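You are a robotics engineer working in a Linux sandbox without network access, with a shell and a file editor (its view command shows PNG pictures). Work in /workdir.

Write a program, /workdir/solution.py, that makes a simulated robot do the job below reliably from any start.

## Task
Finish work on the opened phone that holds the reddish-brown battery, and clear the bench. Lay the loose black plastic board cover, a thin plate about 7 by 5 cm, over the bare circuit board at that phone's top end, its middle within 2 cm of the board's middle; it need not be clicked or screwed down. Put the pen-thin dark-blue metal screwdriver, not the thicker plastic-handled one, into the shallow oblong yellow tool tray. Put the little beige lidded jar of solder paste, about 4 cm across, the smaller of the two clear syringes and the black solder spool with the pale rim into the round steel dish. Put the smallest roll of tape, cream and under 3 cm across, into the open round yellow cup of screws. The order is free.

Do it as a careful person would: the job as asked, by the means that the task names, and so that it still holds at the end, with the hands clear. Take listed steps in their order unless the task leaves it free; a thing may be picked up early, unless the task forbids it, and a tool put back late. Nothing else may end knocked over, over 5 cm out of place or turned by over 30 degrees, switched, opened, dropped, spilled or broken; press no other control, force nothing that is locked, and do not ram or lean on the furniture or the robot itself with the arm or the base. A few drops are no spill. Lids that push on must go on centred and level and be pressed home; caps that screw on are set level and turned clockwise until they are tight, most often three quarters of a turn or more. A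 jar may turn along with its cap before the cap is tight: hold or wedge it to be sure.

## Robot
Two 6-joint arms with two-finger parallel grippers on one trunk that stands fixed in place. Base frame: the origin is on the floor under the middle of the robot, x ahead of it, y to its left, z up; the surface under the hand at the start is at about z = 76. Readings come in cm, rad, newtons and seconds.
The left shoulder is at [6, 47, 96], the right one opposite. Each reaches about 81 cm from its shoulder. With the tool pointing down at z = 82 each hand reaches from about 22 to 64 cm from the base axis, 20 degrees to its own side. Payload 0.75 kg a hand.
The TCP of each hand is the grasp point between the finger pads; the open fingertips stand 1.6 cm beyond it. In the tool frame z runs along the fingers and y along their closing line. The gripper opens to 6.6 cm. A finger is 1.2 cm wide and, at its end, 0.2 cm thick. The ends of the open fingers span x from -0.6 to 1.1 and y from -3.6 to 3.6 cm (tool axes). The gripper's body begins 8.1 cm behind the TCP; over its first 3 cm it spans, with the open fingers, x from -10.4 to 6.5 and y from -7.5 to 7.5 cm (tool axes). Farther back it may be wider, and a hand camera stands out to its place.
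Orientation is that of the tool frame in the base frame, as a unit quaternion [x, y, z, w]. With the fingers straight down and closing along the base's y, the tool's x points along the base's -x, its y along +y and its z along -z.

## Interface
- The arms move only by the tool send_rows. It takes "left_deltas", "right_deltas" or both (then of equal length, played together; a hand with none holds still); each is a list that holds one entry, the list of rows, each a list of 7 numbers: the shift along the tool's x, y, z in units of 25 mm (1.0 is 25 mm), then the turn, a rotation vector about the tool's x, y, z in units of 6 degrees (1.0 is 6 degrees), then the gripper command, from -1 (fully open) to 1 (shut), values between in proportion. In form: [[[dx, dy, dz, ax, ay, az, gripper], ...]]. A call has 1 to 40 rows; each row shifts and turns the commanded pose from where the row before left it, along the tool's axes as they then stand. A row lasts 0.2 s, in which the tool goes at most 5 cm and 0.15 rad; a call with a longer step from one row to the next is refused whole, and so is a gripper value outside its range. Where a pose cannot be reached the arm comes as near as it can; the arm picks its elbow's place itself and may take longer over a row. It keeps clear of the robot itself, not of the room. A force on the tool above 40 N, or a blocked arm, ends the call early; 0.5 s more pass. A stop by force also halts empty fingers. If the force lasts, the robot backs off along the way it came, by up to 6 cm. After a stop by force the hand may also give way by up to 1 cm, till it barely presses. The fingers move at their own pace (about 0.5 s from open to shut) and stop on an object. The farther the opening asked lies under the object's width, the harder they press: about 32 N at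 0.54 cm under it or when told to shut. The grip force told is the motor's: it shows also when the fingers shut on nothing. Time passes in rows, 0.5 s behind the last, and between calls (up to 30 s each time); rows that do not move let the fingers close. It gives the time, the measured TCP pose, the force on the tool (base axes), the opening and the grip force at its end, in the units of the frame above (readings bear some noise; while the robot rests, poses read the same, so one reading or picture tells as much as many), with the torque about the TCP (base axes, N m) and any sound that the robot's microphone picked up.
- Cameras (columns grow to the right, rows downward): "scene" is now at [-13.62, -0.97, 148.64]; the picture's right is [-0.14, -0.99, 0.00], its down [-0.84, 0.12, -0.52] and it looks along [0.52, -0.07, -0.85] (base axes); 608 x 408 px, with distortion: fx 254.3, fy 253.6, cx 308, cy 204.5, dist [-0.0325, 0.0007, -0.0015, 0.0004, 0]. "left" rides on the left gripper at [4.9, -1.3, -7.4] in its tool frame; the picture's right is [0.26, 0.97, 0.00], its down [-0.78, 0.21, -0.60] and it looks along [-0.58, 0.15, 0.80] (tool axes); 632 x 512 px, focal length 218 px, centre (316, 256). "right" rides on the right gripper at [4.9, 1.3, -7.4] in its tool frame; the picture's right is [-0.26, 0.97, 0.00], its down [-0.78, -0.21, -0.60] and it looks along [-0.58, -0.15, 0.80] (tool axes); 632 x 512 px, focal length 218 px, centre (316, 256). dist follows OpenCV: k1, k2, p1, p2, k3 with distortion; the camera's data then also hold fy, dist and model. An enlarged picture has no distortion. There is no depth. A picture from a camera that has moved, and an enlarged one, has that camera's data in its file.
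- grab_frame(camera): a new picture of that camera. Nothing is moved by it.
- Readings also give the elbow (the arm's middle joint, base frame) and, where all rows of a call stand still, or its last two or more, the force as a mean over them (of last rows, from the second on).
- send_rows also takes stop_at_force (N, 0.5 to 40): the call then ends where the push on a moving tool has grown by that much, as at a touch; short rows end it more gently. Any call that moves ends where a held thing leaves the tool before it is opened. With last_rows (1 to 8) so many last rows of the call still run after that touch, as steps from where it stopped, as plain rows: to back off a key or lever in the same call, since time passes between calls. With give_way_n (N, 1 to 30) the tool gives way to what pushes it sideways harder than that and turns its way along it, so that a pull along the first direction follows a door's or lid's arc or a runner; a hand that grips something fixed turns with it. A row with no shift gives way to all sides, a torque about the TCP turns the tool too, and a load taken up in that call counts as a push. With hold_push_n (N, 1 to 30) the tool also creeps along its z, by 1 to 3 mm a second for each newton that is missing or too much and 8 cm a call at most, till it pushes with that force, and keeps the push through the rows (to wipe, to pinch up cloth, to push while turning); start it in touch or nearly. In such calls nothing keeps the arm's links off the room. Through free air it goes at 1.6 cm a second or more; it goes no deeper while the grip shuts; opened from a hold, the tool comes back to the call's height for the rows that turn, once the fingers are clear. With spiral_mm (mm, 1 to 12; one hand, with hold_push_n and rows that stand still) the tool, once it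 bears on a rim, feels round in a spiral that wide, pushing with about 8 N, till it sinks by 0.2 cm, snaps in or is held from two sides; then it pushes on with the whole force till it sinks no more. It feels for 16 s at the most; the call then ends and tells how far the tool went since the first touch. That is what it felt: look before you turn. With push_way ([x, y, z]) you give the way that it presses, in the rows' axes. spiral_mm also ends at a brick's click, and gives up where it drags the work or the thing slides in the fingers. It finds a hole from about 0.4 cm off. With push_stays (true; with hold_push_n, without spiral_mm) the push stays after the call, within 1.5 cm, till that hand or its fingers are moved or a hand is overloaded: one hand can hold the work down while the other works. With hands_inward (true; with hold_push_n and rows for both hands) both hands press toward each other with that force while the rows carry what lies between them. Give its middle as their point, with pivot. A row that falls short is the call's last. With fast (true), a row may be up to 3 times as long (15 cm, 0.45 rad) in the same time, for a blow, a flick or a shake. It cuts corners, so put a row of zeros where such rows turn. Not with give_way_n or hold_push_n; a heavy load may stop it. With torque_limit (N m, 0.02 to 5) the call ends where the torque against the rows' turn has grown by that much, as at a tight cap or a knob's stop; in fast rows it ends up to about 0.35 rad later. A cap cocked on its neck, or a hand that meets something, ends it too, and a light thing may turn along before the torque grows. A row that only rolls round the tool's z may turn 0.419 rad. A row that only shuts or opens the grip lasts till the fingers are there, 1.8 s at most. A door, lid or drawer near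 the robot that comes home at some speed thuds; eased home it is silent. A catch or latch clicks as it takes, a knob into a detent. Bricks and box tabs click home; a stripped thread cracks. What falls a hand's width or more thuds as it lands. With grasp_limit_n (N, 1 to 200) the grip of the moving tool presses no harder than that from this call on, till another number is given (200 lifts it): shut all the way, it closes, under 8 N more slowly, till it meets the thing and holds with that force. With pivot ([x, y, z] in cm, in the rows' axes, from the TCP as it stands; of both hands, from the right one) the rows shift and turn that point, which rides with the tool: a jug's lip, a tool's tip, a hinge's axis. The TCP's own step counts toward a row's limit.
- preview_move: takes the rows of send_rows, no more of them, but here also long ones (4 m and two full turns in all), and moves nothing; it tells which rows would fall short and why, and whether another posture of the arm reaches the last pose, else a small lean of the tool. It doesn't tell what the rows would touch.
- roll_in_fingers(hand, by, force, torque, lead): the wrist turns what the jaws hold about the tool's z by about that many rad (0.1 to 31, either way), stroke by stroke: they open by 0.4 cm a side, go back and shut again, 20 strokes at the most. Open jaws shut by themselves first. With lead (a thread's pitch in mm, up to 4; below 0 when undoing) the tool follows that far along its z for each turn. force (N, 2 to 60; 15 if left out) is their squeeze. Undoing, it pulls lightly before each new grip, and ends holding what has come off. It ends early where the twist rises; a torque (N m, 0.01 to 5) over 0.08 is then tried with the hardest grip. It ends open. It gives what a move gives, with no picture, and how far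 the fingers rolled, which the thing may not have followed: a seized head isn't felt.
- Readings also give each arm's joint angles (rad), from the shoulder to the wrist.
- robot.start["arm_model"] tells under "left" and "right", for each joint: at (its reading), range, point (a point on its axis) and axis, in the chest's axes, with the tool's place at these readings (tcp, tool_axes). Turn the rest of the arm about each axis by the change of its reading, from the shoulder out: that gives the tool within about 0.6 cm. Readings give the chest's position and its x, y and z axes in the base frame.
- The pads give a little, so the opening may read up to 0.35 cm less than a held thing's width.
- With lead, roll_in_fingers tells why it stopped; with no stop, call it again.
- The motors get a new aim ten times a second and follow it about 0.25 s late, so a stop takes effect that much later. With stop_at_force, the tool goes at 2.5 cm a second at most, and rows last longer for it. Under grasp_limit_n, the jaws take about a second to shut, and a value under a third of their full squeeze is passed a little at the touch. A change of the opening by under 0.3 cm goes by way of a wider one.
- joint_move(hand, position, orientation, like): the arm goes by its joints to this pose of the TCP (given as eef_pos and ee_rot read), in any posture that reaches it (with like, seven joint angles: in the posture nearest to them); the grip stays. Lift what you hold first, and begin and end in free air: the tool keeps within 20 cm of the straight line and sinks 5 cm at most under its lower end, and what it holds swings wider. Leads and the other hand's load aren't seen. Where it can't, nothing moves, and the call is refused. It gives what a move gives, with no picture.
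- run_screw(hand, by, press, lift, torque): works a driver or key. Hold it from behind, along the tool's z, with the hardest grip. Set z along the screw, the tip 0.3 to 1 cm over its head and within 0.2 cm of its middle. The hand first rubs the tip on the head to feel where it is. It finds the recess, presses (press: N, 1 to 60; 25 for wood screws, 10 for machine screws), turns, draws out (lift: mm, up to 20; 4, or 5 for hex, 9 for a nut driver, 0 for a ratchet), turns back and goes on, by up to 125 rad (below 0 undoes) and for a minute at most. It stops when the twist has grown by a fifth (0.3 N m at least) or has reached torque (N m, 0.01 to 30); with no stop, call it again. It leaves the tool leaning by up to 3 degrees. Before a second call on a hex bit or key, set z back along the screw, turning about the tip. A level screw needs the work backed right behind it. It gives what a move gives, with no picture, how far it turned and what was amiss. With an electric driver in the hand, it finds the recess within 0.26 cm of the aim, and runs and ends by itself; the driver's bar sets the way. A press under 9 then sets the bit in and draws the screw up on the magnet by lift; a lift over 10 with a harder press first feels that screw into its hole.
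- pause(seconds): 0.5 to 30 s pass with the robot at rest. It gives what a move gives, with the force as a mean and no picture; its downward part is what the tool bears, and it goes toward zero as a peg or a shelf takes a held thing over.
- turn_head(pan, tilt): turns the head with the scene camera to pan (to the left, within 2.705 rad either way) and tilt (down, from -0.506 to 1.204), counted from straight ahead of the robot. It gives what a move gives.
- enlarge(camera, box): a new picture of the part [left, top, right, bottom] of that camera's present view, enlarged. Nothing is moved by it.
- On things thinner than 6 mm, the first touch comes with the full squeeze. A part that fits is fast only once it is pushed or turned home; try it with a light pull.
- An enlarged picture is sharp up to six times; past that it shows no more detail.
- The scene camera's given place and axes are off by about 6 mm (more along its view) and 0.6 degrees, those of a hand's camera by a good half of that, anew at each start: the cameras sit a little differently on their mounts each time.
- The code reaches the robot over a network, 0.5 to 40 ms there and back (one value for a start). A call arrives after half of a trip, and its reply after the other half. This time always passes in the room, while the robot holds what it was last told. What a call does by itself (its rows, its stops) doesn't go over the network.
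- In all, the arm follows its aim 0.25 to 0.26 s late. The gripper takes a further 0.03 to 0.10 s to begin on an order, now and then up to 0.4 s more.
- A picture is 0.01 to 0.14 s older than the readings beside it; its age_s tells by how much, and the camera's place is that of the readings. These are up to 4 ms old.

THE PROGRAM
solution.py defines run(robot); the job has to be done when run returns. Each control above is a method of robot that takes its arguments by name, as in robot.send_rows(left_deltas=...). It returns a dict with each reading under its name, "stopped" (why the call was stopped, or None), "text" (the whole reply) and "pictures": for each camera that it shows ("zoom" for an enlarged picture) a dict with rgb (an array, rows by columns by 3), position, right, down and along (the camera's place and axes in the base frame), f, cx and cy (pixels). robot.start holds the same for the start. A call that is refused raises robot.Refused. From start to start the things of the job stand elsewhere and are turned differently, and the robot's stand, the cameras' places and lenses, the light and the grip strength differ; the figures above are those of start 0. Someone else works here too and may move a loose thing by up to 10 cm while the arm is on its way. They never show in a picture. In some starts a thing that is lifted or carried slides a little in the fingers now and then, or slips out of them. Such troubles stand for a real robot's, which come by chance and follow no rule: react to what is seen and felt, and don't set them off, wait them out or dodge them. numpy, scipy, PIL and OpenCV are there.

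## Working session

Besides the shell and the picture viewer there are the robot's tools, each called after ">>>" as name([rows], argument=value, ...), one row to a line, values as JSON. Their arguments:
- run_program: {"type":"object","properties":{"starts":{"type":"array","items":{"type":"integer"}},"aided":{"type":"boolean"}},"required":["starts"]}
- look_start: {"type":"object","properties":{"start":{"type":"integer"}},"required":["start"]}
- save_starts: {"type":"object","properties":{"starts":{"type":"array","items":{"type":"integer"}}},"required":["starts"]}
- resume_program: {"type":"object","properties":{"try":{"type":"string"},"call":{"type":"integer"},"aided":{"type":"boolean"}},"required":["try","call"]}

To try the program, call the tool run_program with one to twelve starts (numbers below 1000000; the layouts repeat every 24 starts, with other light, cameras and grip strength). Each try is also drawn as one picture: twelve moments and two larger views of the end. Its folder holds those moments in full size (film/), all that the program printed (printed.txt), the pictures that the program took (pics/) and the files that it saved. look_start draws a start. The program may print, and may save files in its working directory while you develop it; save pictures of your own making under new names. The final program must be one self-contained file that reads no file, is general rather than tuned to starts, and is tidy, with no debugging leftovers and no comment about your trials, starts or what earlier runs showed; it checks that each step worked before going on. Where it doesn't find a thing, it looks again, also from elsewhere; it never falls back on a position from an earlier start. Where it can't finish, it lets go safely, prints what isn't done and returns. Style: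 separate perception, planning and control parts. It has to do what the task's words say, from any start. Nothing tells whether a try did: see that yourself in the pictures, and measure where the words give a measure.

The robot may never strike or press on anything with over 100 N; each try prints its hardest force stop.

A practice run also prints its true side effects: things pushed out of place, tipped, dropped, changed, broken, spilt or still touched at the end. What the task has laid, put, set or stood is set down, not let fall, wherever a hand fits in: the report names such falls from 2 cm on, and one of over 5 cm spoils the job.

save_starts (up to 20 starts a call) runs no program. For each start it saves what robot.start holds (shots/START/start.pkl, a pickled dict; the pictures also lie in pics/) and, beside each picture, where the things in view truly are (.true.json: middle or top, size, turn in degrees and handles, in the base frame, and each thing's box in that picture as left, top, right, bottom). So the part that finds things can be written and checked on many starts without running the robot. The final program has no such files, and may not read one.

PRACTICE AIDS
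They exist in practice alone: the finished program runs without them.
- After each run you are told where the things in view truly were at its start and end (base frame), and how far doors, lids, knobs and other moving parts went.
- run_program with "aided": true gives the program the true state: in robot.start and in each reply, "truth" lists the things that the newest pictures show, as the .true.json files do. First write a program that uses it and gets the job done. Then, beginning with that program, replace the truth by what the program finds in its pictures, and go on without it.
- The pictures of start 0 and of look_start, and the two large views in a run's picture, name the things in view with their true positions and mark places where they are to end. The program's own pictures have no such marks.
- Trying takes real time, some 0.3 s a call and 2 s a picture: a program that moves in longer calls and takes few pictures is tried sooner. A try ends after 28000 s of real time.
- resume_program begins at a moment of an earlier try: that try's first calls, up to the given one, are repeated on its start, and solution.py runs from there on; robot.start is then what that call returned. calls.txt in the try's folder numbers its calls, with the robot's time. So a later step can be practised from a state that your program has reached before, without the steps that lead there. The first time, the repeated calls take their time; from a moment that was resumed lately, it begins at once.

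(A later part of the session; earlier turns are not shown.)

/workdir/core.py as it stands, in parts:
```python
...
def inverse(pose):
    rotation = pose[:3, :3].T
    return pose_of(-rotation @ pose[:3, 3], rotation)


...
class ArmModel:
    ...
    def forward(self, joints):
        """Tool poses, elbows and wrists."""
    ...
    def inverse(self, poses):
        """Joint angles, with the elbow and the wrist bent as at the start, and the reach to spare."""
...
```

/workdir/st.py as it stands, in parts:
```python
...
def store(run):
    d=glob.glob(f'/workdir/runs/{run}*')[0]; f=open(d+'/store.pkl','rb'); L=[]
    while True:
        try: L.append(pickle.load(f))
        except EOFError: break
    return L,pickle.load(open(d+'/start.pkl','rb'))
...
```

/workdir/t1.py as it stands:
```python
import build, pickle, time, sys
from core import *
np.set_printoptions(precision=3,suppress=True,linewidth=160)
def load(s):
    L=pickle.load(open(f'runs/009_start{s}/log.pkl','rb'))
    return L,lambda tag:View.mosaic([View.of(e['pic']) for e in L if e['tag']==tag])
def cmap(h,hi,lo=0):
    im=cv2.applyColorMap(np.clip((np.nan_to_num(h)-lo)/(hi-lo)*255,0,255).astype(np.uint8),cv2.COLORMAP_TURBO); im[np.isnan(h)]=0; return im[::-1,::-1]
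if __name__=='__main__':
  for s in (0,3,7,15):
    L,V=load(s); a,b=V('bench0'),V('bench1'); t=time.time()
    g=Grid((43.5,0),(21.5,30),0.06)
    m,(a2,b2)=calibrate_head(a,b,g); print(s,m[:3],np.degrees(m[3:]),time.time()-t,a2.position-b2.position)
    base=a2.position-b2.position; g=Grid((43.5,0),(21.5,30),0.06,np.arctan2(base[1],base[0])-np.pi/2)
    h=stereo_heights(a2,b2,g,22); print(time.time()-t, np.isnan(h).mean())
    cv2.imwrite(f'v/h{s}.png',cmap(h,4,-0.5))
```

```bash
cd /workdir; cat src/d_kinds.py src/e_find.py; cat harness.py
```

```text
# ======================================================================================
# Perception: what the things look like
# ======================================================================================

CHARCOAL = Colour((64, 57, 53), 0.45, 0.11)
BLACK = Colour((32, 26, 22), 0.75, 0.35)
DARK = Colour((52, 48, 44), 0.65, 0.25)
GREY = Colour((165, 148, 138), 0.45, 0.12)
STEEL = Colour((165, 152, 140), 0.55, 0.13)
CREAM = Colour((225, 200, 172), 0.42, 0.16)
WHITE = Colour((245, 230, 205), 0.35, 0.16)
BEIGE = Colour((180, 150, 115), 0.35, 0.15)
GREEN = Colour((130, 150, 118), 0.45, 0.16)
RED_BROWN = Colour((172, 106, 70), 0.3, 0.16)
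DARK_BLUE = Colour((24, 46, 112), 0.5, 0.4)
YELLOW = Colour((178, 120, 45), 0.4, 0.22)
OLIVE = Colour((146, 108, 42), 0.4, 0.22)


def ring(inner, outer):
    return lambda x, y: (np.hypot(x, y) >= inner) & (np.hypot(x, y) <= outer)


def strip(back, front, right, left):
    return lambda x, y: (x >= back) & (x <= front) & (y >= right) & (y <= left)


def bars(back, front, inner, outer):
    """The area from `back` to `front` along x that lies `inner` to `outer` off the x axis."""
    return lambda x, y: (x >= back) & (x <= front) & (np.abs(y) >= inner) & (np.abs(y) <= outer)


def border(half_length, half_width, breadth):
    return lambda x, y: np.abs(np.maximum(np.abs(x) - half_length, np.abs(y) - half_width)
                               + breadth / 2) <= breadth / 2


def circle(radius, z):
    angles = np.linspace(0, 2 * np.pi, int(24 + 8 * radius))
    return pieces_of([radius * heading(angle) + z * UP for angle in angles], 1.0)


def oblong(back, front, half_width, z, corner=0.3):
    return pieces_of([(x, y, z) for x, y in [
        (back + corner, half_width), (front - corner, half_width), (front, half_width - corner),
        (front, corner - half_width), (front - corner, -half_width), (back + corner, -half_width),
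        (back, corner - half_width), (back, half_width - corner), (back + corner, half_width)]], 0.4)


def profile(*corners):
    """Both flanks of a rod, from (x, radius) corners."""
    flank = pieces_of([(x, radius, 0) for x, radius in corners], 0.2)
    return np.concatenate([flank, flank * [1, -1, 1]])


@dataclass(frozen=True, eq=False)
class Kind:
    """A kind of thing in its own frame: x along it, z up from its underside or a rod's axis."""
    name: str
    face: float              # height of the face that shows from above
    paint: tuple             # (area, colour, weight); under 0 where the face lacks the colour
    lines: tuple             # the edges that show
    period: float = 0.0      # the least turn that leaves it the same; 0 if it is round
    radius: float = 0.0      # of a rod that lies on its side; 0 for all else
    least: float = 0.2       # the lowest score of a true sighting
    least_edges: float = 0.3   # the same for its edges alone, in a hand's view

    @cached_property
    def outline(self):
        return np.concatenate(self.lines)

    @cached_property
    def reach(self):
        return np.linalg.norm(self.outline[..., :2], axis=-1).max()

    @cached_property
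    def bounds(self):
        return self.outline.min((0, 1)), self.outline.max((0, 1))

    def rise(self, pitch):
        """How high the origin lies over the level that the thing rests on."""
        low, high = self.bounds
        return self.radius + max(-low[0] * np.sin(pitch), -high[0] * np.sin(pitch))


COVER = Kind(
    "board cover", 0.2, least=0.36, least_edges=0.33, period=np.pi,
    paint=((strip(-3.3, 3.3, -2.0, 2.0), CHARCOAL, 1), (strip(-3.3, 3.3, 2.0, 2.35), CHARCOAL, 1),
           (strip(-3.3, 3.3, -2.35, -2.0), CHARCOAL, 1), (border(4.1, 3.1, 0.4), CHARCOAL, -0.5)),
    lines=(oblong(-3.45, 3.45, 2.47, 0.2),))
SCREWDRIVER = Kind(
    "screwdriver", 0.0, least=0.42, least_edges=0.48, period=2 * np.pi, radius=0.5,
    paint=((bars(0.9, 4.6, 0, 0.3), DARK_BLUE, 1), (bars(-2.2, 0.3, 0, 0.25), DARK_BLUE, 1),
           (bars(-2.5, 5.0, 0.8, 1.2), DARK_BLUE, -1), (bars(5.0, 5.8, 0, 0.4), DARK_BLUE, -0.5),
           (bars(-3.8, -2.8, 0, 0.4), DARK_BLUE, -0.5), (bars(-1.1, -0.8, 0, 0.4), DARK_BLUE, -0.2)),
    lines=(profile((5.3, 0), (5.0, 0.48), (3.0, 0.48), (0.9, 0.38), (0.4, 0.45), (-1.4, 0.47),
                   (-2.0, 0.25), (-2.5, 0.2), (-2.5, 0)), profile((4.82, 0), (4.8, 0.4))))
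SYRINGE = Kind(
    "small syringe", 0.0, least=0.47, least_edges=0.48, period=2 * np.pi, radius=0.5,
    paint=((bars(-2.0, 0.3, 0.2, 0.4), GREY, 1), (bars(0.9, 2.3, 0, 0.35), GREY, 1),
           (bars(-1.6, 2.3, 0.7, 1.0), GREY, -1), (bars(-2.3, -1.9, 0.5, 0.75), GREY, 0.5),
           (bars(-3.3, -2.6, 0.6, 1.0), GREY, -0.5), (bars(-1.8, 0.3, 0, 0.1), WHITE, 0.5)),
    lines=(profile((3.3, 0.1), (2.8, 0.12), (2.4, 0.48), (-1.85, 0.48), (-1.9, 0.82), (-2.25, 0.82),
                   (-2.3, 0.15), (-2.6, 0.15), (-2.65, 0.42), (-2.95, 0.35), (-3.05, 0)),))
TAPE = Kind(
    "small tape roll", 1.1, least=0.5, least_edges=0.5,
    paint=((ring(1.1, 1.32), CREAM, 1), (ring(0, 0.95), CREAM, -1), (ring(1.6, 1.9), CREAM, -0.3)),
    lines=(circle(1.33, 1.1), circle(1.08, 1.1)))
SPOOL = Kind(
    "solder spool", 2.3, least=0.4, least_edges=0.45,
    paint=((ring(1.52, 1.9), CREAM, 1), (ring(0, 1.35), BLACK, 1)),
    lines=(circle(1.95, 2.3), circle(1.48, 2.3)))
JAR = Kind(
    "solder paste jar", 2.9, least=0.3, least_edges=0.42,
    paint=((ring(0, 1.05), WHITE, 1), (ring(1.13, 1.27), GREEN, 0.5), (ring(1.37, 1.58), BEIGE, 1),
           (ring(1.9, 2.3), WHITE, -0.3)),
    lines=(circle(1.62, 2.85), circle(1.3, 2.9), circle(1.13, 2.9)))
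PHONE = Kind(
    "opened phone", 0.7, least=0.3, least_edges=0.3, period=2 * np.pi,
    paint=((bars(-5.4, -3.7, 0, 2.9), RED_BROWN, 1), (bars(1.3, 2.3, 0, 2.9), RED_BROWN, 1),
           (bars(-2.9, 0.4, 0, 2.2), WHITE, 0.5), (bars(3.0, 7.6, 0, 3.2), DARK, 1),
           (bars(-7.7, -6.0, 0, 3.2), DARK, 1)),
    lines=(oblong(-8.15, 8.15, 3.75, 0.75, 0.6), oblong(-5.65, 2.45, 3.15, 0.7, 0.1)))
TRAY = Kind(
    "tool tray", 1.4, least=0.3, least_edges=0.43, period=np.pi,
    paint=((border(5.1, 4.1, 0.45), YELLOW, 1), (border(6.2, 5.2, 0.5), YELLOW, -0.5)),
    lines=(oblong(-5.1, 5.1, 4.13, 1.4, 0.45), oblong(-4.78, 4.78, 3.78, 1.4)))
DISH = Kind(
    "steel dish", 3.5, least=0.28, least_edges=0.33,
    paint=((ring(0, 4.8), STEEL, 1), (ring(4.0, 4.8), STEEL, 1), (ring(5.3, 6.0), STEEL, -1)),
    lines=(circle(5.0, 3.5),))
CUP = Kind(
    "screw cup", 1.7, least=0.12, least_edges=0.24,
    paint=((ring(0, 3.1), OLIVE, 1), (ring(2.4, 3.1), OLIVE, 1), (ring(3.6, 4.2), OLIVE, -1)),
    lines=(circle(3.25, 3.4), circle(2.95, 0.0)))

DESTINATIONS = (PHONE, TRAY, DISH, CUP)
FLOORS = {DISH: 0.15, CUP: 0.5}   # how high the floors of the deep vessels lie


# ======================================================================================
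# Perception: finding things
# ======================================================================================

@dataclass(frozen=True, eq=False)
class Thing:
    """A thing where it was seen."""
    kind: Kind
    position: np.ndarray
    yaw: float = 0.0
    pitch: float = 0.0
    score: float = 0.0

    @classmethod
    def at(cls, kind, pose):
        along = pose[:3, 0]
        pitch = np.arcsin(along[2]) if kind.radius else 0.0
        return cls(kind, pose[:3, 3], np.arctan2(along[1], along[0]), pitch)

    @property
    def pose(self):
        return pose_of(self.position, turn(self.yaw * UP) @ turn([0, -self.pitch, 0]))

    @property
    def level(self):
        """The z of what it rests on."""
        return self.position[2] - self.kind.rise(self.pitch)

    def is_near(self, other, within):
        return self.kind is other.kind and np.linalg.norm(self.position - other.position) < within

    def outside(self, points):
        """How far points lie outside the thing, seen from above; under 0 within it."""
        local = ((points - self.position) @ turn(self.yaw * UP))[..., :2]
        if not self.kind.period:
            return np.linalg.norm(local, axis=-1) - self.kind.reach
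        low, high = self.kind.bounds
        return np.maximum(low[:2] - local, local - high[:2]).max(-1)

    def changed(self, change):
        """The thing shifted by change[:3], turned by change[3] and pitched up by change[4]."""
        return replace(self, position=self.position + change[:3], yaw=self.yaw + change[3],
                       pitch=self.pitch + change[4])

    def outlines(self, changes, eye):
        """The thing's edges, as they show from the eye, after each of the changes."""
        positions = self.position + changes[:, :3]
        yaws, pitches = self.yaw + changes[:, 3], self.pitch + changes[:, 4]
        along = np.column_stack([np.cos(yaws) * np.cos(pitches), np.sin(yaws) * np.cos(pitches),
                                 np.sin(pitches)])
        across = unit(np.cross(eye - positions if self.kind.radius else UP, along))
        axes = np.stack([along, across, np.cross(along, across)], 1)
        corners = self.kind.outline.reshape(-1, 3) @ axes + positions[:, None]
        return corners.reshape(len(changes), -1, 2, 3)


class Finder:
    """Finds things in views of one moment: by colour in the first view, then by edges."""

    def __init__(self, views, gain, centre, half_size):
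        self.view, self.gain = views[0], gain
        self.edges = [Edges(view) for view in views]
        self.centre, self.half_size = centre, half_size

    def find(self, kind, level_under):
        """The sightings of that kind of thing, the best one first."""
        sightings = []
        for rough in self.by_colour(kind):
            thing = self.laid(rough, level_under(rough))
            thing = self.snap(thing, 0.3 + 0.12 * min(kind.reach, 5.0))
            if kind.radius:
                thing = self.snap(self.pitched(thing), 0.15)
            sightings.append(replace(thing, score=thing.score * rough.score))
        self.info = sightings
        return sorted((thing for thing in sightings if thing.score >= kind.least),
                      key=lambda thing: -thing.score)

    def by_colour(self, kind):
        """The few places and turns at which the first view has the kind's colours."""
        grid = Grid(self.centre, self.half_size, 0.07 + 0.015 * kind.reach)
        height = BENCH_Z + kind.radius + kind.face
        rgb, seen = self.view.top_view(grid, height)
        shades = shade_and_hue(rgb)
        likeness = {colour: np.where(seen, colour.likeness(shades, self.gain), np.float32(0.4))
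                    for _, colour, _ in kind.paint}
        offsets = Grid((0, 0), [kind.reach + 1.2] * 2, grid.step).all_points(0.0)
        best, yaws = np.full(grid.shape, -np.inf, np.float32), np.zeros(grid.shape)
        for yaw in np.arange(0, kind.period or 0.1, np.radians(10)):
            x, y = offsets @ heading(yaw), offsets @ heading(yaw + np.pi / 2)
            fit = 0
            for area, colour, weight in kind.paint:
                inside = area(x, y).astype(np.float32)
                part = cv2.filter2D(likeness[colour], -1, inside / inside.sum(),
                                    borderType=cv2.BORDER_CONSTANT)
                fit = fit + abs(weight) * np.log(0.03 + (part if weight > 0 else 1 - part))
            yaws[fit > best] = yaw
            best = np.maximum(best, fit)
        best = np.exp(best / sum(abs(weight) for _, _, weight in kind.paint))
        peaks = best == cv2.dilate(best, np.ones((2 * int(1.0 / grid.step) + 1,) * 2, np.uint8))
        rows, columns = np.nonzero(peaks & (best > max(0.4, 0.7 * best.max())))
        order = np.argsort(-best[rows, columns])[:5]
        return [Thing(kind, grid.points((column, row), height - kind.face), yaws[row, column],
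                      score=best[row, column]) for row, column in zip(rows[order], columns[order])]

    def laid(self, thing, level):
        """The thing, moved along the line of sight till it rests on the level."""
        face = thing.position + thing.kind.face * UP
        moved = self.view.slide(face, face[2] + level - thing.level)
        return replace(thing, position=thing.position + moved - face)

    def strength(self, thing, changes):
        edges = self.edges[0]
        return edges.strength(thing.outlines(changes, edges.view.position)).mean(-1)

    def support(self, thing):
        """How well (0 to 1) the views show each part of the thing's outline that isn't masked."""
        strengths, shown = 0, True
        for edges in self.edges:
            pieces = thing.outlines(np.zeros((1, 5)), edges.view.position)
            strengths = strengths + edges.strength(pieces)[0] / len(self.edges)
            shown = shown & edges.view.shows(pieces[0].mean(1))
        if shown.mean() < 0.25:
            return 0.0
        parts = [part.mean() for part in np.array_split(strengths[shown], 10)]
        return np.exp(np.mean(np.log(np.add(parts, 0.02))))

    def snap(self, thing, reach):
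        """The thing, moved on its level by up to `reach` onto its edges, and scored by them."""
        def changes(trials):
            return np.insert(trials, [2, 3], 0, axis=1)

        twist = min(0.1, reach / 3) if thing.kind.period else 0.0
        best, _ = climb(lambda trials: self.strength(thing, changes(trials)),
                        [reach, reach, twist], [0.14, 0.14, 0.22 / thing.kind.reach])
        thing = thing.changed(changes(best[None])[0])
        return replace(thing, score=self.support(thing))

    def pitched(self, rod):
        """A level rod with one end raised as far as its length in the picture calls for."""
        sight = rod.position - self.view.position
        sight /= sight[2]

        def changes(trials):
            rises = np.array([rod.kind.rise(pitch) - rod.kind.radius for pitch in trials[:, 1]])
            shifts = np.outer(rises, sight) + np.outer(trials[:, 0], heading(rod.yaw))
            sideways = sight @ heading(rod.yaw + np.pi / 2) * np.tan(trials[:, 1])
            return np.column_stack([shifts, np.arcsin(np.clip(sideways, -1, 1)), trials[:, 1]])

        best, _ = climb(lambda trials: self.strength(rod, changes(trials)) - 0.1 * np.abs(trials[:, 1]),
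                        [0.75, 0.4], [0.15, 0.08])
        return rod.changed(changes(best[None])[0])


class Survey:
    """What two calibrated views of the head camera tell of the bench."""

    def __init__(self, left, right, first=None):
        self.view, self.first = left, first or self
        base = left.position - right.position
        self.grid = Grid(BENCH_MIDDLE, BENCH_HALF, 0.06, np.arctan2(-base[0], base[1]))
        self.heights = bench_heights(left, right, self.grid)
        heights, spots = self.heights[::2, ::2], self.grid.all_points()[::2, ::2]
        known = heights > -0.6
        self.points = without_strays(
            left.slide(spots[known], BENCH_Z + np.maximum(heights[known], 0)), 0.3, 14)
        self.gain = darker_third(left.top_view(Grid(BENCH_MIDDLE, (20, 28), 0.2))) / WOOD
        self.finder = Finder((left, right), self.gain, BENCH_MIDDLE, BENCH_HALF)
        self.things = {}

    def seen_height(self, points):
        """Height over the bench of what hides these points of it from the head."""
        return self.grid.sample(self.heights, points)

    def find(self, kind):
        """The best sighting of that kind of thing, or None."""
        if kind not in self.things:
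            sightings = self.finder.find(kind, self.level_under)
            self.things[kind] = next(filterfalse(self.is_lookalike, sightings), None)
        return self.things[kind]

    def is_lookalike(self, thing):
        """Whether it lay there already when the first survey showed the true thing elsewhere."""
        true = None if self.first is self else self.first.find(thing.kind)
        if true is None or true.is_near(thing, 1.0):
            return False
        grid = Grid(thing.position, [thing.kind.reach + 1] * 2, 0.1)
        inside = thing.outside(grid.all_points()) < 0.2
        z = thing.position[2] + thing.kind.face
        now, then = (texture(survey.view.top_view(grid, z)[0], 1.5, 8.0)[inside]
                     for survey in (self, self.first))
        return np.corrcoef(now, then)[0, 1] > 0.8

    def vessels(self):
        """The bare vessels, in whose walls and floors stereo can't be trusted."""
        return [vessel for vessel in map(self.find, FLOORS) if vessel is not None]

    def level_under(self, thing):
        """The z of the surface round the thing."""
        if thing.kind in DESTINATIONS:
            return BENCH_Z
        for vessel in self.vessels():
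            if vessel.outside(thing.position) < 0:
                return vessel.level + FLOORS[vessel.kind]
        phone = self.find(PHONE)
        if phone is not None and phone.outside(thing.position) < -1.0:
            return phone.level + PHONE.face
        band = self.points[np.abs(thing.outside(self.points) - 0.8) < 0.4, 2]
        level = np.median(band) if len(band) > 20 else BENCH_Z
        return level if level > BENCH_Z + 0.4 else BENCH_Z

    def points_without(self, things):
        """The stereo points above the bench whose lines of sight pass clear of the things."""
        points = self.points[self.points[:, 2] > BENCH_Z + 0.4]
        for thing in things:
            top = carry(thing.pose, thing.kind.outline)[..., 2].max() + thing.kind.radius
            for z in np.linspace(thing.level, top, 4):
                points = points[thing.outside(self.view.slide(points, z)) > 0.5]
        return without_strays(points, 0.3, 24)


"""dev harness: logging round core.py"""
import sys, time, pickle, os, traceback, importlib.util
import numpy as np, cv2
np.set_printoptions(precision=2,suppress=True,linewidth=200)
def load():
    spec=importlib.util.spec_from_file_location('core','/workdir/core.py'); C=importlib.util.module_from_spec(spec); sys.modules['core']=C; spec.loader.exec_module(C); return C
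def describe(T):
    z=T[:3,2]; return '%s tilt %.1f->%d xh %.1f'%(T[:3,3].round(2),np.degrees(np.arccos(np.clip(-z[2],-1,1))),np.degrees(np.arctan2(z[1],z[0])),np.degrees(np.arctan2(T[1,0],T[0,0])))
def th(t): return 'None' if t is None else '%s %s yaw %.1f pitch %.1f sc %.2f'%(t.kind.name,t.position.round(2),np.degrees(t.yaw),np.degrees(t.pitch),t.score)
def pack(v): return (cv2.imencode('.jpg',v.rgb,[1,97,cv2.IMWRITE_JPEG_SAMPLING_FACTOR,cv2.IMWRITE_JPEG_SAMPLING_FACTOR_444])[1],v.lens,v.pose,cv2.imencode('.png',v.free)[1])
NAMES={'board cover','opened phone','solder paste jar','steel dish','precision screwdriver','tool tray','solder spool','small tape roll','screw cup','small syringe'}
TRUE={n:n for n in NAMES}; TRUE['screwdriver']='precision screwdriver'
MID={'board cover':[0,0,.1],'screwdriver':[0,0,0],'small syringe':[0.8,0,0],'small tape roll':[0,0,.55],'solder spool':[0,0,1.15],'solder paste jar':[0,0,1.45]}
class Spy:
    def __init__(s,robot,log): s._r=robot; s._log=log; s.n=0; s.t=0; s.truth={}; s.start=robot.start; s.Refused=robot.Refused
    def __getattr__(s,name):
        f=getattr(s._r,name)
        def call(**k):
            s.n+=1
            try: r=f(**k)
            except s._r.Refused as e: s._log('REFUSED',name,e); raise
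            s.t=r.get('t',s.t)
            for t in r.get('truth') or []:
                if 'centre' in t: s.truth[t['name']]=(s.n,t)
            if r.get('stopped'): s._log('STOPPED',name,r['stopped'])
            for line in r.get('text','').splitlines():
                if 'sound' in line.lower() or 'hear' in line.lower(): s._log('SOUND',line[:200])
            return r
        return call
def instrument(C,robot):
    out=open('log.txt','w',buffering=1); store=open('store.pkl','wb')
    def log(*a): print('[%d %.0f]'%(spy.n,spy.t),*a,file=out)
    def keep(**k): pickle.dump(dict(k,n=spy.n),store); store.flush()
    spy=Spy(robot,log); state={'survey':0}
    def wrap(cls,name,after=None,before=None):
        f=getattr(cls,name)
        def g(*a,**k):
            if before: before(*a,**k)
            t=time.process_time()
            try: r=f(*a,**k)
            except C.Trouble as e: log('TROUBLE in',name,':',e); raise
            if after: after(r,time.process_time()-t,*a,**k)
            return r
        setattr(cls,name,g)
    def follow(r,t,arm,way,*a,**k):
        g=np.asarray(way)[-1]; p=arm.pose
        log('  move',arm.name,describe(g),'off',(p[:3,3]-g[:3,3]).round(2),np.degrees(C.turn_vector(p[:3,:3]@g[:3,:3].T)).round(1),'F',arm.reading('ft_force'),'gap',arm.gap)
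        keep(what='move',hand=arm.name,cmd=arm.nominal.inverse(arm.command)[0],q=arm.joints,q0=state['q0'],aim=arm.model.inverse(g)[0],bias=arm.bias,fr=arm.friction,touch=a[1:] and a[1],F=arm.reading('ft_force'))
    wrap(C.Arm,'follow',follow,lambda arm,*a,**k:state.update(q0=arm.joints))
    wrap(C.HandCamera,'calibrate',lambda r,t,c:log('mount',c.arm.name,(c.mount-c.given_mount)[:3,3],'%.1fs'%t))
    wrap(C.Arm,'set_gap',lambda r,t,arm,*a,**k:log('  grip',arm.name,a,'->',arm.gap,arm.reading('gripper_force'),describe(arm.pose),'F',arm.reading('ft_force')))
    def looked(r,t,cam,survey,load=None):
        arm=cam.arm; fixed=bool(cam.fixes) and cam.fixes[-1] is not state.get(arm.name); state[arm.name]=cam.fixes[-1]
        res=C.pose_gap(cam.fixes[-1][1],arm.model.forward(cam.fixes[-1][0])[0]); jump=C.pose_gap(state['before'],arm.pose)
        log('  look',arm.name,'' if fixed else 'PREDICTED',getattr(C.register,'info',None),'jump %.2f %.1f res %.2f %.1f'%(jump[0],np.degrees(jump[1]),res[0],np.degrees(res[1])),'at',describe(arm.pose),'%.1fs'%t)
        T={k:v[1] for k,v in spy.truth.items() if v[0]==spy.n}; tf=state.get('transfer'); hold=None if tf is None else tf.hold
        if hold is not None and TRUE[tf.kind.name] in T:
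            x=T[TRUE[tf.kind.name]]; log('  inhand true',C.carry(C.inverse(arm.pose),x['centre']).round(2),'expected',C.carry(hold,MID[tf.kind.name]).round(2),x.get('yaw'),x.get('tilt'))
        keep(what='look',hand=arm.name,view=pack(r.whole),free=cv2.imencode('.png',r.view.free)[1],ok=fixed,gap=arm.gap,mount=cam.mount,tool=arm.pose,survey=state['survey'],truth=T,hold=hold,kind=tf and tf.kind.name)
    wrap(C.HandCamera,'look',looked,lambda cam,*a,**k:state.update(before=cam.arm.pose))
    wrap(C.Transfer,'run',None,lambda tf:state.update(transfer=tf))
    wrap(C.Job,'attempt',None,lambda j,k:log('ATTEMPT',k.name,j.tries[k]))
    wrap(C.Job,'report',lambda r,t,j:(log('TRIES',[v for v in j.tries.values()],[(k.name,str(v)) for k,v in j.troubles.items()]),print([v for v in j.tries.values()])))
    def tr(t):
        c=[(v[0],v[1]['centre'],v[1].get('yaw'),v[1].get('tilt')) for k,v in spy.truth.items() if t is not None and k.split()[-1]==t.kind.name.split()[-1] and k in NAMES]
        return c or ''
    def seen(tag):
        def after(r,t,gl,a,*b,**k):
            log('  '+tag,th(r),'| from',th(a) if hasattr(a,'kind') else a.name,tr(r),'%.1fs'%t)
            if r is not None: keep(what='seen',tag=tag,kind=r.kind.name,position=r.position,yaw=r.yaw,pitch=r.pitch,score=r.score)
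            elif hasattr(a,'kind'): keep(what='seen',tag='missed',kind=a.kind.name,position=a.position,yaw=a.yaw,pitch=a.pitch,score=0)
        return after
    for n in ('confirm','find','find_near','held'):
        if hasattr(C.Glance,n): wrap(C.Glance,n,seen(n))
    def surveyed(r,t,sv,left,right,*a):
        state['survey']+=1; keep(what='survey',views=[pack(left),pack(right)],index=state['survey']); log('SURVEY',state['survey'],'gain',sv.gain,'%.1fs'%t)
    wrap(C.Survey,'__init__',surveyed)
    f0=C.Survey.find
    def find(sv,kind):
        new=kind not in sv.things; r=f0(sv,kind)
        if new: log('  found'+('' if sv is not sv.first else '1'),th(r) if r else kind.name+' NONE',[round(float(x.score),2) for x in getattr(sv.finder,'info',[])])
        return r
    C.Survey.find=find
    wrap(C.Head,'first_look',lambda r,t,h:(keep(what='room',points=r[0].astype(np.float16)),log('head error',h.error.round(4),len(r[0]),'%.1fs'%t)))
    def planned(r,t,pl,*a):
        log('PLAN',r.thing.kind.name,r.arm.name,'costs %.2f %.2f'%(r.pick.cost,r.put.cost),'pick',describe(r.pick.tool),'put',describe(r.put.tool),r.put.thing[:3,3]-r.target.position,'%.1fs'%t)
    wrap(C.Planner,'plan',planned)
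    pickle.dump({k:v for k,v in robot.start.items()},open('start.pkl','wb'))
    C.dev_log=log
    return spy
def run(robot,entry=None):
    C=load(); spy=instrument(C,robot); t=time.time()
    try: (entry or (lambda C,r:C.run(r)))(C,spy)
    except Exception: C.dev_log(traceback.format_exc()); print(traceback.format_exc()[-600:])
    C.dev_log('END real %.0f cpu %.0f'%(time.time()-t,time.process_time()))
```

```bash
cd /workdir; ls runs | tail -20; cat t28.py; cat t33.py; cat t31.py
```

```text
012_start1
012_start2
013_start0
013_start1
013_start2
013_start3
014_start0
014_start15
014_start2
014_start7
015_start40
015_start41
015_start42
015_start43
015_start44
015_start45
015_start46
015_start47
016_start45
017_start45
import re,sys,numpy as np
np.set_printoptions(precision=2,suppress=True)
for run in sys.argv[1:]:
    last=None
    for l in open(f'runs/{run}/log.txt'):
        v=[np.array(x.replace(',',' ').split(),float) for x in re.findall(r'\[([-0-9. ,e]+)\]',l)]
        if ' move ' in l: last=(v[1]+v[2],v[2],v[-1])
        elif ' grip ' in l and last is not None and v[1][2]<90:
            print(run[-1],l.split()[0],l.split()[3],re.search(r'\(.*?\)',l).group(),'off',last[1],'then moved',v[1]-last[0],'Fz',last[2][2],v[-1][2]); last=None
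from st import *
class Rb: pass
np.set_printoptions(precision=1,suppress=True,linewidth=200)
for a in sys.argv[1:]:
    run,lo,hi=a.split(':'); L,s=store(run); rb=Rb(); rb.start=s; A={h:Arm(rb,h) for h in HANDS}
    for e in L:
        if e['what']=='move' and int(lo)<=e['n']<=int(hi):
            arm=A[e['hand']]; T,_,w=arm.nominal.forward(e['q']); reach=np.linalg.norm((w-arm.nominal.shoulder)[:2])
            print(e['n'],'r%.0f z%.1f'%(reach,T[2,3]),'q0',(1000*e['q0'])[:3].round(),'moved',(1000*(e['q']-e['q0']))[:3].round(),'lead',(1000*(e['cmd']-e['q']))[:3],'lack',(1000*(e['aim']-e['q']))[:3],'b',1000*e['bias'][1:3],'f',1000*e['fr'][1:3])
from st import *
for run in sys.argv[1:]:
    L,s=store(run); last={}
    for e in L:
        if e['what']=='look':
            T=e['truth']
            if 'steel dish' in T:
                d=np.array(T['steel dish']['centre']); row={}
                for n in ('small syringe','solder spool','solder paste jar'):
                    if n in T and np.linalg.norm((T[n]['centre']-d)[:2])<5: row[n[6:]]=((T[n]['centre']-d*[1,1,0]-[0,0,76]).round(1).tolist(),T[n].get('tilt'),T[n].get('yaw'))
                row['dish']=d[:2].tolist()
                if row!=last: print(run[-1],e['n'],row)
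                last=row
    print({n:T[n]['size'] for n in T if n in('steel dish','small syringe','solder spool','solder paste jar')})
```

```bash
cd /workdir; grep -n -A22 "ATTEMPT screwdriver" runs/015_start45/log.txt | cut -c1-210 | grep -v found | head -60
```

```text
51:[79 110] ATTEMPT screwdriver 1
56-[79 110] PLAN screwdriver right costs 0.49 0.17 pick [41.98 -0.56 77.7 ] tilt 10.0->67 xh 157.9 put [43.1  -7.38 78.57] tilt 0.0->0 xh -143.3 [0.   0.   1.35] 6.4s
57-[80 140]   grip right (2.4,) -> 2.38 0.0 [  3.04 -26.26 104.36] tilt 1.2->89 xh -82.6 F [1.0, 0.8, 1.1]
58-[81 146]   move right [41.98 -0.56 82.7 ] tilt 10.0->67 xh 157.9 off [-0.15 -0.07  0.15] [-0.1  0.2 -0.1] F [-7.8, -9.3, 4.5] gap 2.38
59-[82 146]   look right  (409, 269, 299) jump 0.40 5.3 res 0.00 0.0 at [41.93 -0.74 82.48] tilt 8.0->47 xh 161.2 0.8s
60-[82 146]   confirm screwdriver [40.27  0.39 76.5 ] yaw 337.3 pitch 0.0 sc 0.64 | from screwdriver [40.34  0.33 76.5 ] yaw 337.9 pitch 0.0 sc 0.62 [(82, [40.2, 0.4, 76.5], 68.0, 1)] 0.1s
61-[83 149]   move right [41.9  -0.52 79.5 ] tilt 10.0->67 xh 157.3 off [0.07 0.02 0.19] [ 0.3 -0.6 -0.1] F [1.7, 4.2, 5.4] gap 2.38
62-[84 149]   look right  (274, 168, 177) jump 0.05 0.1 res 0.01 0.0 at [41.97 -0.52 79.74] tilt 10.5->64 xh 157.2 0.5s
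63-[84 149]   confirm screwdriver [40.27  0.4  76.5 ] yaw 337.9 pitch 0.0 sc 0.59 | from screwdriver [40.27  0.39 76.5 ] yaw 337.3 pitch 0.0 sc 0.64 [(84, [40.2, 0.4, 76.5], 68.0, 1)] 0.0s
64-[85 151]   move right [41.9  -0.52 78.5 ] tilt 10.0->67 xh 157.3 off [ 0.11 -0.04 -0.26] [-0.2 -0.1 -0.1] F [-15.0, -18.1, 1.9] gap 2.38
65-[89 156]   grip right (0, 15) -> 0.02 25.8 [42.24 -0.19 78.4 ] tilt 10.3->67 xh 157.4 F [4.3, 7.7, 2.3]
66-[90 157]   grip right (2.4,) -> 2.4 0.1 [42.21 -0.21 78.38] tilt 10.1->67 xh 157.3 F [-9.9, -10.0, 0.8]
67-[91 159]   move right [42.21 -0.21 83.38] tilt 10.1->67 xh 157.3 off [-0.03 -0.15 -0.68] [-0.6  0.4 -0.1] F [0.4, -0.6, -8.0] gap 2.4
68-[92 159]   look right  (409, 275, 295) jump 0.07 0.1 res 0.02 0.0 at [42.17 -0.32 82.65] tilt 9.4->69 xh 157.2 0.8s
69-[92 159] TROUBLE in run : the fingers got no good hold of the screwdriver
70-[92 159] TROUBLE in attempt : the fingers got no good hold of the screwdriver
71-[93 166]   move right [  3. -26. 104.] tilt 0.0->98 xh -82.6 off [-0.08  0.23  0.43] [1.2 0.1 0.3] F [-0.8, 11.8, 3.5] gap 2.4
72-[105 170] SURVEY 3 gain [0.85 0.81 0.81] 1.2s
--
79:[105 170] ATTEMPT screwdriver 2
84-[105 170] PLAN screwdriver right costs 1.94 0.36 pick [41.84  0.94 77.74] tilt 10.0->58 xh -28.4 put [42.54 -9.19 78.55] tilt 0.0->0 xh -36.9 [0.   0.   1.33] 3.6s
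85-[106 191]   grip right (2.4,) -> 2.4 0.1 [  2.96 -25.99 104.4 ] tilt 1.1->99 xh -82.1 F [-0.2, 4.7, -0.1]
86-[107 197]   move right [41.84  0.94 82.74] tilt 10.0->58 xh -28.4 off [ 0.01 -0.11 -0.17] [-0.1  0.5  0.2] F [-2.1, -2.1, 4.8] gap 2.4
87-[108 197]   look right  (406, 227, 177) jump 0.04 0.4 res 0.01 0.2 at [41.84  0.8  82.59] tilt 9.9->62 xh -28.2 0.8s
88-[108 197]   confirm screwdriver [41.03  1.67 76.52] yaw 330.4 pitch 0.6 sc 0.58 | from screwdriver [40.94  1.67 76.52] yaw 331.6 pitch 0.6 sc 0.62 [(108, [40.9, 1.7, 76.5], 62.0, 1)] 0.0s
89-[109 199]   move right [41.91  0.93 79.54] tilt 10.0->57 xh -29.6 off [0.09 0.03 0.26] [0.1 0.  0.1] F [2.2, 2.8, 5.2] gap 2.4
90-[110 199]   look right  (308, 163, 132) jump 0.02 0.1 res 0.01 0.1 at [41.99  0.94 79.81] tilt 10.0->57 xh -29.5 0.6s
91-[110 199]   confirm screwdriver [40.99  1.65 76.52] yaw 331.3 pitch 0.6 sc 0.58 | from screwdriver [41.03  1.67 76.52] yaw 330.4 pitch 0.6 sc 0.58 [(110, [40.9, 1.7, 76.5], 62.0, 1)] 0.1s
92-[111 202]   move right [41.91  0.93 78.54] tilt 10.0->57 xh -29.6 off [ 0.03 -0.    0.01] [0.  0.3 0. ] F [2.7, 2.6, 5.7] gap 2.4
93-[115 206]   grip right (0, 15) -> 0.78 20.4 [41.95  0.95 77.83] tilt 10.1->57 xh -29.5 F [3.9, 5.3, 0.2]
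94-[116 208]   move right [41.95  0.95 79.73] tilt 10.1->57 xh -29.5 off [-0.06 -0.21 -0.78] [-1.1  0.6 -0.1] F [0.9, -1.2, -9.0] gap 0.78
95-[117 211]   move right [42.56 -9.21 81.65] tilt 0.1->110 xh -36.8 off [-0.19 -0.13 -0.2 ] [-0.4  0.   0. ] F [14.7, 15.0, -7.3] gap 0.78
96-[118 211]   look right  (175, 131, 84) jump 0.06 0.1 res 0.02 0.0 at [42.34 -9.28 81.45] tilt 0.3->-109 xh -36.8 0.5s
97-[118 211]   inhand true [-1.39  0.05  1.34] expected [-1.17  0.    1.3 ] 53.0 9
98-[118 211]   confirm tool tray [41.69 -8.54 76.  ] yaw -0.5 pitch 0.0 sc 0.57 | from tool tray [41.62 -8.5  76.  ] yaw -0.3 pitch 0.0 sc 0.58 [(118, [41.8, -8.6, 76.7], -90.0, 0)] 0.1s
99-[119 213]   move right [42.56 -9.21 79.53] tilt 0.1->110 xh -36.8 off [-0.11 -0.21 -0.11] [-0.4  0.1 -0.3] F [-12.2, -13.0, 4.4] gap 0.78
100-[123 217]   grip right (1.4500000000000002,) -> 1.48 0.1 [42.64 -9.2  78.74] tilt 0.4->53 xh -36.9 F [9.7, 9.9, -1.5]
101-[124 219]   move right [42.64 -9.2  83.74] tilt 0.4->53 xh -36.9 off [-0.16 -0.17  0.01] [-0.3  0.4 -0.1] F [-0.4, 0.0, -8.2] gap 1.48
```

```bash
cd /workdir; cat st.py; cat > t35.py <<'E'
from st import *
class Rb: pass
np.set_printoptions(precision=1,suppress=True,linewidth=200)
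rows=[]
for run in sys.argv[1:]:
    L,s=store(run); rb=Rb(); rb.start=s; A={h:Arm(rb,h) for h in HANDS}
    for e in L:
        if e['what']=='move':
            arm=A[e['hand']]; T,_,w=arm.nominal.forward(e['q']); T0=arm.nominal.forward(e['q0'])[0]; Ta=arm.nominal.forward(e['aim'])[0]
            reach=np.linalg.norm((w-arm.nominal.shoulder)[:2]); spare=arm.nominal.inverse(T)[1]
            d=Ta[:3,3]-T0[:3,3]
            if np.linalg.norm(d[:2])<0.3 and d[2]>1:
                rows.append((int(run.split('start')[1]),e['hand']=='left',e['n'],reach,spare,d[2],*(1000*(e['aim']-e['q0']))[1:3],*(1000*(e['cmd']-e['q']))[1:3],*(1000*(e['aim']-e['q']))[1:3],10*(T[2,3]-Ta[2,3]),*(1000*e['bias'][1:3]),*(1000*e['fr'][1:3])))
print('start left n reach spare dz | want2 want3 | lead2 lead3 | lack2 lack3 | offz mm | b2 b3 f2 f3')
for r in sorted(rows,key=lambda r:(r[0],r[1],r[2])): print(' '.join('%6.1f'%x for x in r))
E
python3 t35.py 015_start40 015_start41 015_start45 015_start47
```

```text
from t1 import *
import glob
def unpack(p): return View(cv2.imdecode(p[0],1),p[1],p[2],cv2.imdecode(p[3],0))
def store(run):
    d=glob.glob(f'/workdir/runs/{run}*')[0]; f=open(d+'/store.pkl','rb'); L=[]
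    while True:
        try: L.append(pickle.load(f))
        except EOFError: break
    return L,pickle.load(open(d+'/start.pkl','rb'))
def show(im,g=.7): return (255*(im/255.)**g).astype(np.uint8)[...,::-1].copy()
def surveys(L): return [e for e in L if e['what']=='survey']
def top(e,c=(41,4),h=(19,25),step=0.05,z=76.5):
    return show(unpack(e['views'][0]).top_view(Grid(c,h,step),z)[0][::-1,::-1])
KINDS={k.name:k for k in (COVER,SCREWDRIVER,SYRINGE,TAPE,SPOOL,JAR,PHONE,TRAY,DISH,CUP)}
def draw(view,things,centre=None,half=110,scale=3,mask=False):
    im=show(view.rgb)
    if mask: im[view.free==0]//=2
    if centre is None: o=np.zeros(2); crop=im
    else:
        c=view.project(centre); o=np.rint(c-half); M=np.float32([[1,0,-o[0]],[0,1,-o[1]]]); crop=cv2.warpAffine(im,M,(2*half,2*half))
    crop=cv2.resize(crop,None,fx=scale,fy=scale,interpolation=cv2.INTER_CUBIC)
    for t,col in zip(things,[(0,255,0),(0,0,255),(255,0,255),(255,255,0)]):
        if t is None: continue
        P=view.project(t.outlines(np.zeros((1,5)),view.position)[0])
        for a,b in np.rint(((P-o+.5)*scale-.5)*16).astype(int): cv2.line(crop,tuple(a),tuple(b),col,1,cv2.LINE_AA,4)
    return crop
start left n reach spare dz | want2 want3 | lead2 lead3 | lack2 lack3 | offz mm | b2 b3 f2 f3
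  40.0    0.0   89.0   55.2    5.3    1.8  -29.6   -6.0  -51.1  -15.8   -9.4   -3.0   -6.4    3.6   -2.7   22.6    6.5
  40.0    0.0   97.0   54.2    5.9    5.0  -73.6  -35.6  -47.1  -18.6    0.3   -3.2   -0.7    2.4   -1.8   20.3   10.0
  40.0    0.0  155.0   54.8    5.8    1.9  -32.9   -3.5  -52.5  -18.2  -11.8   -1.3   -7.7    3.4   -6.5   22.0    5.4
  40.0    0.0  164.0   48.5   11.5    5.0  -89.9  -25.4  -43.5  -11.3    0.1    6.9    1.7    3.0   -1.8   20.4    5.3
  40.0    0.0  189.0   54.2    6.4    1.9  -32.3   -6.3  -55.7  -10.0  -14.7    1.2   -9.3    2.4   -2.9   21.7    1.8
  40.0    0.0  198.0   45.3   14.7    5.0  -97.9  -23.5  -39.0   -9.6    3.6    1.5    1.9    2.1    0.5   17.6    4.5
  40.0    0.0  225.0   56.6    4.0    1.9  -32.5   -3.0  -49.9  -15.9   -6.6   -4.2   -5.5    6.5   -5.0   24.2    4.0
  40.0    0.0  232.0   54.9    5.4    5.0  -80.9  -20.3  -47.9  -12.0   -1.2    3.0    0.4    8.0   -3.9   26.0    2.9
  40.0    1.0   56.0   52.8    7.8    1.9  -34.2   -5.2  -49.6  -11.2   -9.6    0.4   -4.8    0.6    1.4   19.3    6.9
  40.0    1.0   64.0   54.5    5.5    5.0  -73.5  -35.7  -49.4  -16.4   -0.9   -6.3   -2.2    1.9   -1.6   21.6    7.2
  40.0    1.0  122.0   47.0   13.6    1.9  -39.4   -2.5  -48.0   -8.6  -10.1    6.2   -4.2   -1.2    2.2   18.9    6.4
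  40.0    1.0  130.0   39.2   21.2    5.0 -121.8   -9.3  -37.1   -8.8    4.4    0.5    1.4    1.6    0.9   18.6    4.0
  41.0    0.0   89.0   55.2    5.3    1.8  -30.0   -6.0  -54.3  -11.1  -12.8    0.6   -7.1    1.5    1.6   20.7    6.9
  41.0    0.0   97.0   54.3    5.7    5.0  -74.2  -34.8  -54.2  -11.7   -3.9   -0.6   -2.2   -0.6    0.0   23.2    5.6
  41.0    0.0  155.0   55.4    5.1    1.9  -32.7   -3.2  -52.3  -11.3   -6.0   -0.5   -3.8    1.0   -2.3   21.9    3.0
  41.0    0.0  163.0   41.6   18.4    5.0 -107.9  -22.6  -43.1  -13.1    0.1   -1.7   -0.6    0.5   -2.6   21.1    4.0
  41.0    0.0  254.0   57.4    3.1    5.0  -79.5  -15.1  -65.3  -14.1  -21.7   -1.0  -14.6   -2.6   -0.2   17.6    7.6
  41.0    0.0  280.0   55.3    5.3    1.9  -35.5    1.7  -63.1   -7.0  -15.1   -2.7  -11.3   -5.2   -3.7   20.4    3.6
  41.0    0.0  290.0   55.1    5.3    5.0  -83.1  -14.6  -56.6  -13.8    2.4   -4.2    0.5   -8.4   -3.3   19.0    3.5
  41.0    1.0   56.0   52.5    8.0    1.6  -28.5   -3.9  -50.5   -9.1   -6.5    2.7   -2.5    0.9    0.4   21.5    4.2
  41.0    1.0   64.0   54.6    5.4    5.0  -73.1  -35.9  -53.4   -9.7   -3.4    2.6   -1.2   -0.3    0.5   22.8    4.8
  41.0    1.0  122.0   49.4   11.2    1.8  -36.2   -0.9  -50.8  -11.9   -8.5   -1.6   -5.5    0.6   -0.4   22.6    5.1
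  41.0    1.0  130.0   39.0   21.4    5.0 -124.4   -7.4  -38.7  -13.7    0.1   -3.0   -1.1    1.3   -1.9   18.9    5.2
  41.0    1.0  188.0   36.9   23.4    1.9  -47.2   -8.6  -41.2  -14.3  -11.2   -1.8   -5.0    1.0   -1.9   18.6    6.1
  41.0    1.0  194.0   37.2   22.1    5.0 -110.5  -40.0  -45.3   -3.9   -7.7   10.2   -0.7   -1.7    1.6   21.7    2.1
  41.0    1.0  219.0   37.3   23.0    1.9  -46.6   -8.6  -42.2   -7.9   -6.5   -1.1   -3.0   -2.0    3.9   18.5    5.8
  41.0    1.0  228.0   55.2    4.8    5.0  -67.5  -44.9  -57.7   -4.7   -6.9    5.6   -2.2   -0.4    1.0   25.8    1.8
  45.0    0.0   91.0   55.5    4.7    5.0  -73.2  -33.1  -54.7   -8.2  -13.0    2.9   -6.9    2.1   -2.3   21.4    1.8
  45.0    0.0  116.0   56.3    4.2    1.9  -30.5   -6.9  -64.3    4.5  -20.4   15.2   -8.0   -1.2   10.0   20.0    7.9
  45.0    0.0  124.0   52.0    8.0    5.0  -78.5  -32.6  -46.4   -7.4    2.0   -3.5    0.1    0.6    2.7   19.4    3.2
  45.0    0.0  184.0   55.2    5.3    1.9  -32.2   -3.9  -56.0   -6.3  -11.1    5.6   -5.2    1.8    3.6   24.4    5.4
  45.0    0.0  192.0   46.7   13.4    5.0  -93.2  -26.7  -46.0   -4.3   -2.2    3.4   -0.2    1.8    4.3   22.0    3.5
  45.0    0.0  217.0   53.9    6.6    1.9  -32.7   -5.9  -56.7   -7.8  -14.8   -3.3  -10.8    2.1    2.8   22.4    4.0
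  45.0    0.0  226.0   45.9   14.2    5.1  -96.3  -23.5  -42.7   -9.3    1.5   -2.3    0.5    2.0    1.1   20.3    3.9
  45.0    0.0  251.0   56.5    4.1    1.9  -32.8   -2.4  -59.6   -8.0  -15.8    0.5  -10.6    2.0   -0.7   22.9    1.8
  45.0    0.0  259.0   38.6   21.7    5.0 -122.4  -15.2  -40.5   -8.5   -1.8    0.4   -1.2    0.2    2.4   19.5    5.0
  45.0    1.0   57.0   53.2    7.3    1.6  -28.0   -4.4  -52.2   -8.6  -10.4    5.0   -4.0    2.2    2.4   22.8    6.3
  45.0    1.0   65.0   54.8    5.3    5.0  -72.4  -36.7  -47.5  -16.1    2.5   -5.3   -0.2    1.8   -1.1   20.3    7.7
  45.0    1.0  150.0   45.6   15.0    1.7  -39.1    2.9  -46.1   -1.6  -10.8    1.5   -5.7   -0.8   -0.9   17.4    5.0
  45.0    1.0  159.0   42.8   17.8    5.0 -116.5    1.3  -46.2   -8.0   -5.0   -0.4   -1.4   -3.1    4.4   18.8    6.4
  47.0    0.0   56.0   49.1   11.4    1.6  -30.7   -3.9  -48.6   -7.2  -10.5    4.8   -4.2    0.6    2.9   19.7    5.4
  47.0    0.0   65.0   58.4    1.7    5.0  -57.1  -56.3  -53.6  -14.0   -2.8   -1.7   -2.6    0.9    0.6   22.2    8.1
  47.0    0.0   92.0   53.4    7.0    5.0  -83.7  -19.7  -45.7  -17.0   -3.1   -3.3   -3.1    2.5   -1.1   18.6    9.1
  47.0    0.0  117.0   55.1    5.4    1.8  -28.2   -7.3  -49.0  -16.0   -8.6   -0.6   -5.0    3.8   -3.7   20.9    6.3
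  47.0    0.0  125.0   50.9    9.1    5.0  -81.8  -31.6  -45.9  -15.9   -1.1    0.1   -0.6    2.8   -3.8   20.8    6.1
  47.0    0.0  185.0   54.1    6.4    1.9  -31.9   -6.5  -52.1  -13.9  -12.6    2.0   -7.0    1.0    1.1   18.8    9.6
  47.0    0.0  193.0   41.3   18.7    5.0 -107.5  -24.6  -40.8  -12.4   -1.5    2.2   -0.1   -1.4    2.0   16.7    8.9
  47.0    0.0  218.0   54.7    5.7    1.9  -29.5  -11.0  -52.7  -15.7  -12.2   -3.0   -8.2    0.7   -0.2   19.1    8.8
  47.0    0.0  227.0   39.6   20.1    5.0 -107.5  -32.4  -37.8  -15.1    1.7   -0.7    0.3    1.9   -4.0   18.8    4.9
  47.0    0.0  252.0   56.2    4.3    1.9  -30.9   -6.5  -53.5   -8.9  -13.9    5.5   -6.8    1.7   -1.3   18.5    3.2
  47.0    0.0  261.0   40.7   19.4    5.0 -110.7  -21.8  -38.0  -13.2    4.7   -2.3    1.3    0.6    1.0   17.8    7.6
  47.0    1.0  151.0   49.8   10.8    1.9  -39.8    2.5  -47.8    0.9   -8.2   -0.1   -4.8    2.3    1.6   21.2    5.4
  47.0    1.0  160.0   43.4   17.1    4.9 -114.4   -1.1  -43.7   -9.5   -2.8   -0.2   -1.3    1.9    2.2   21.4    5.7
```

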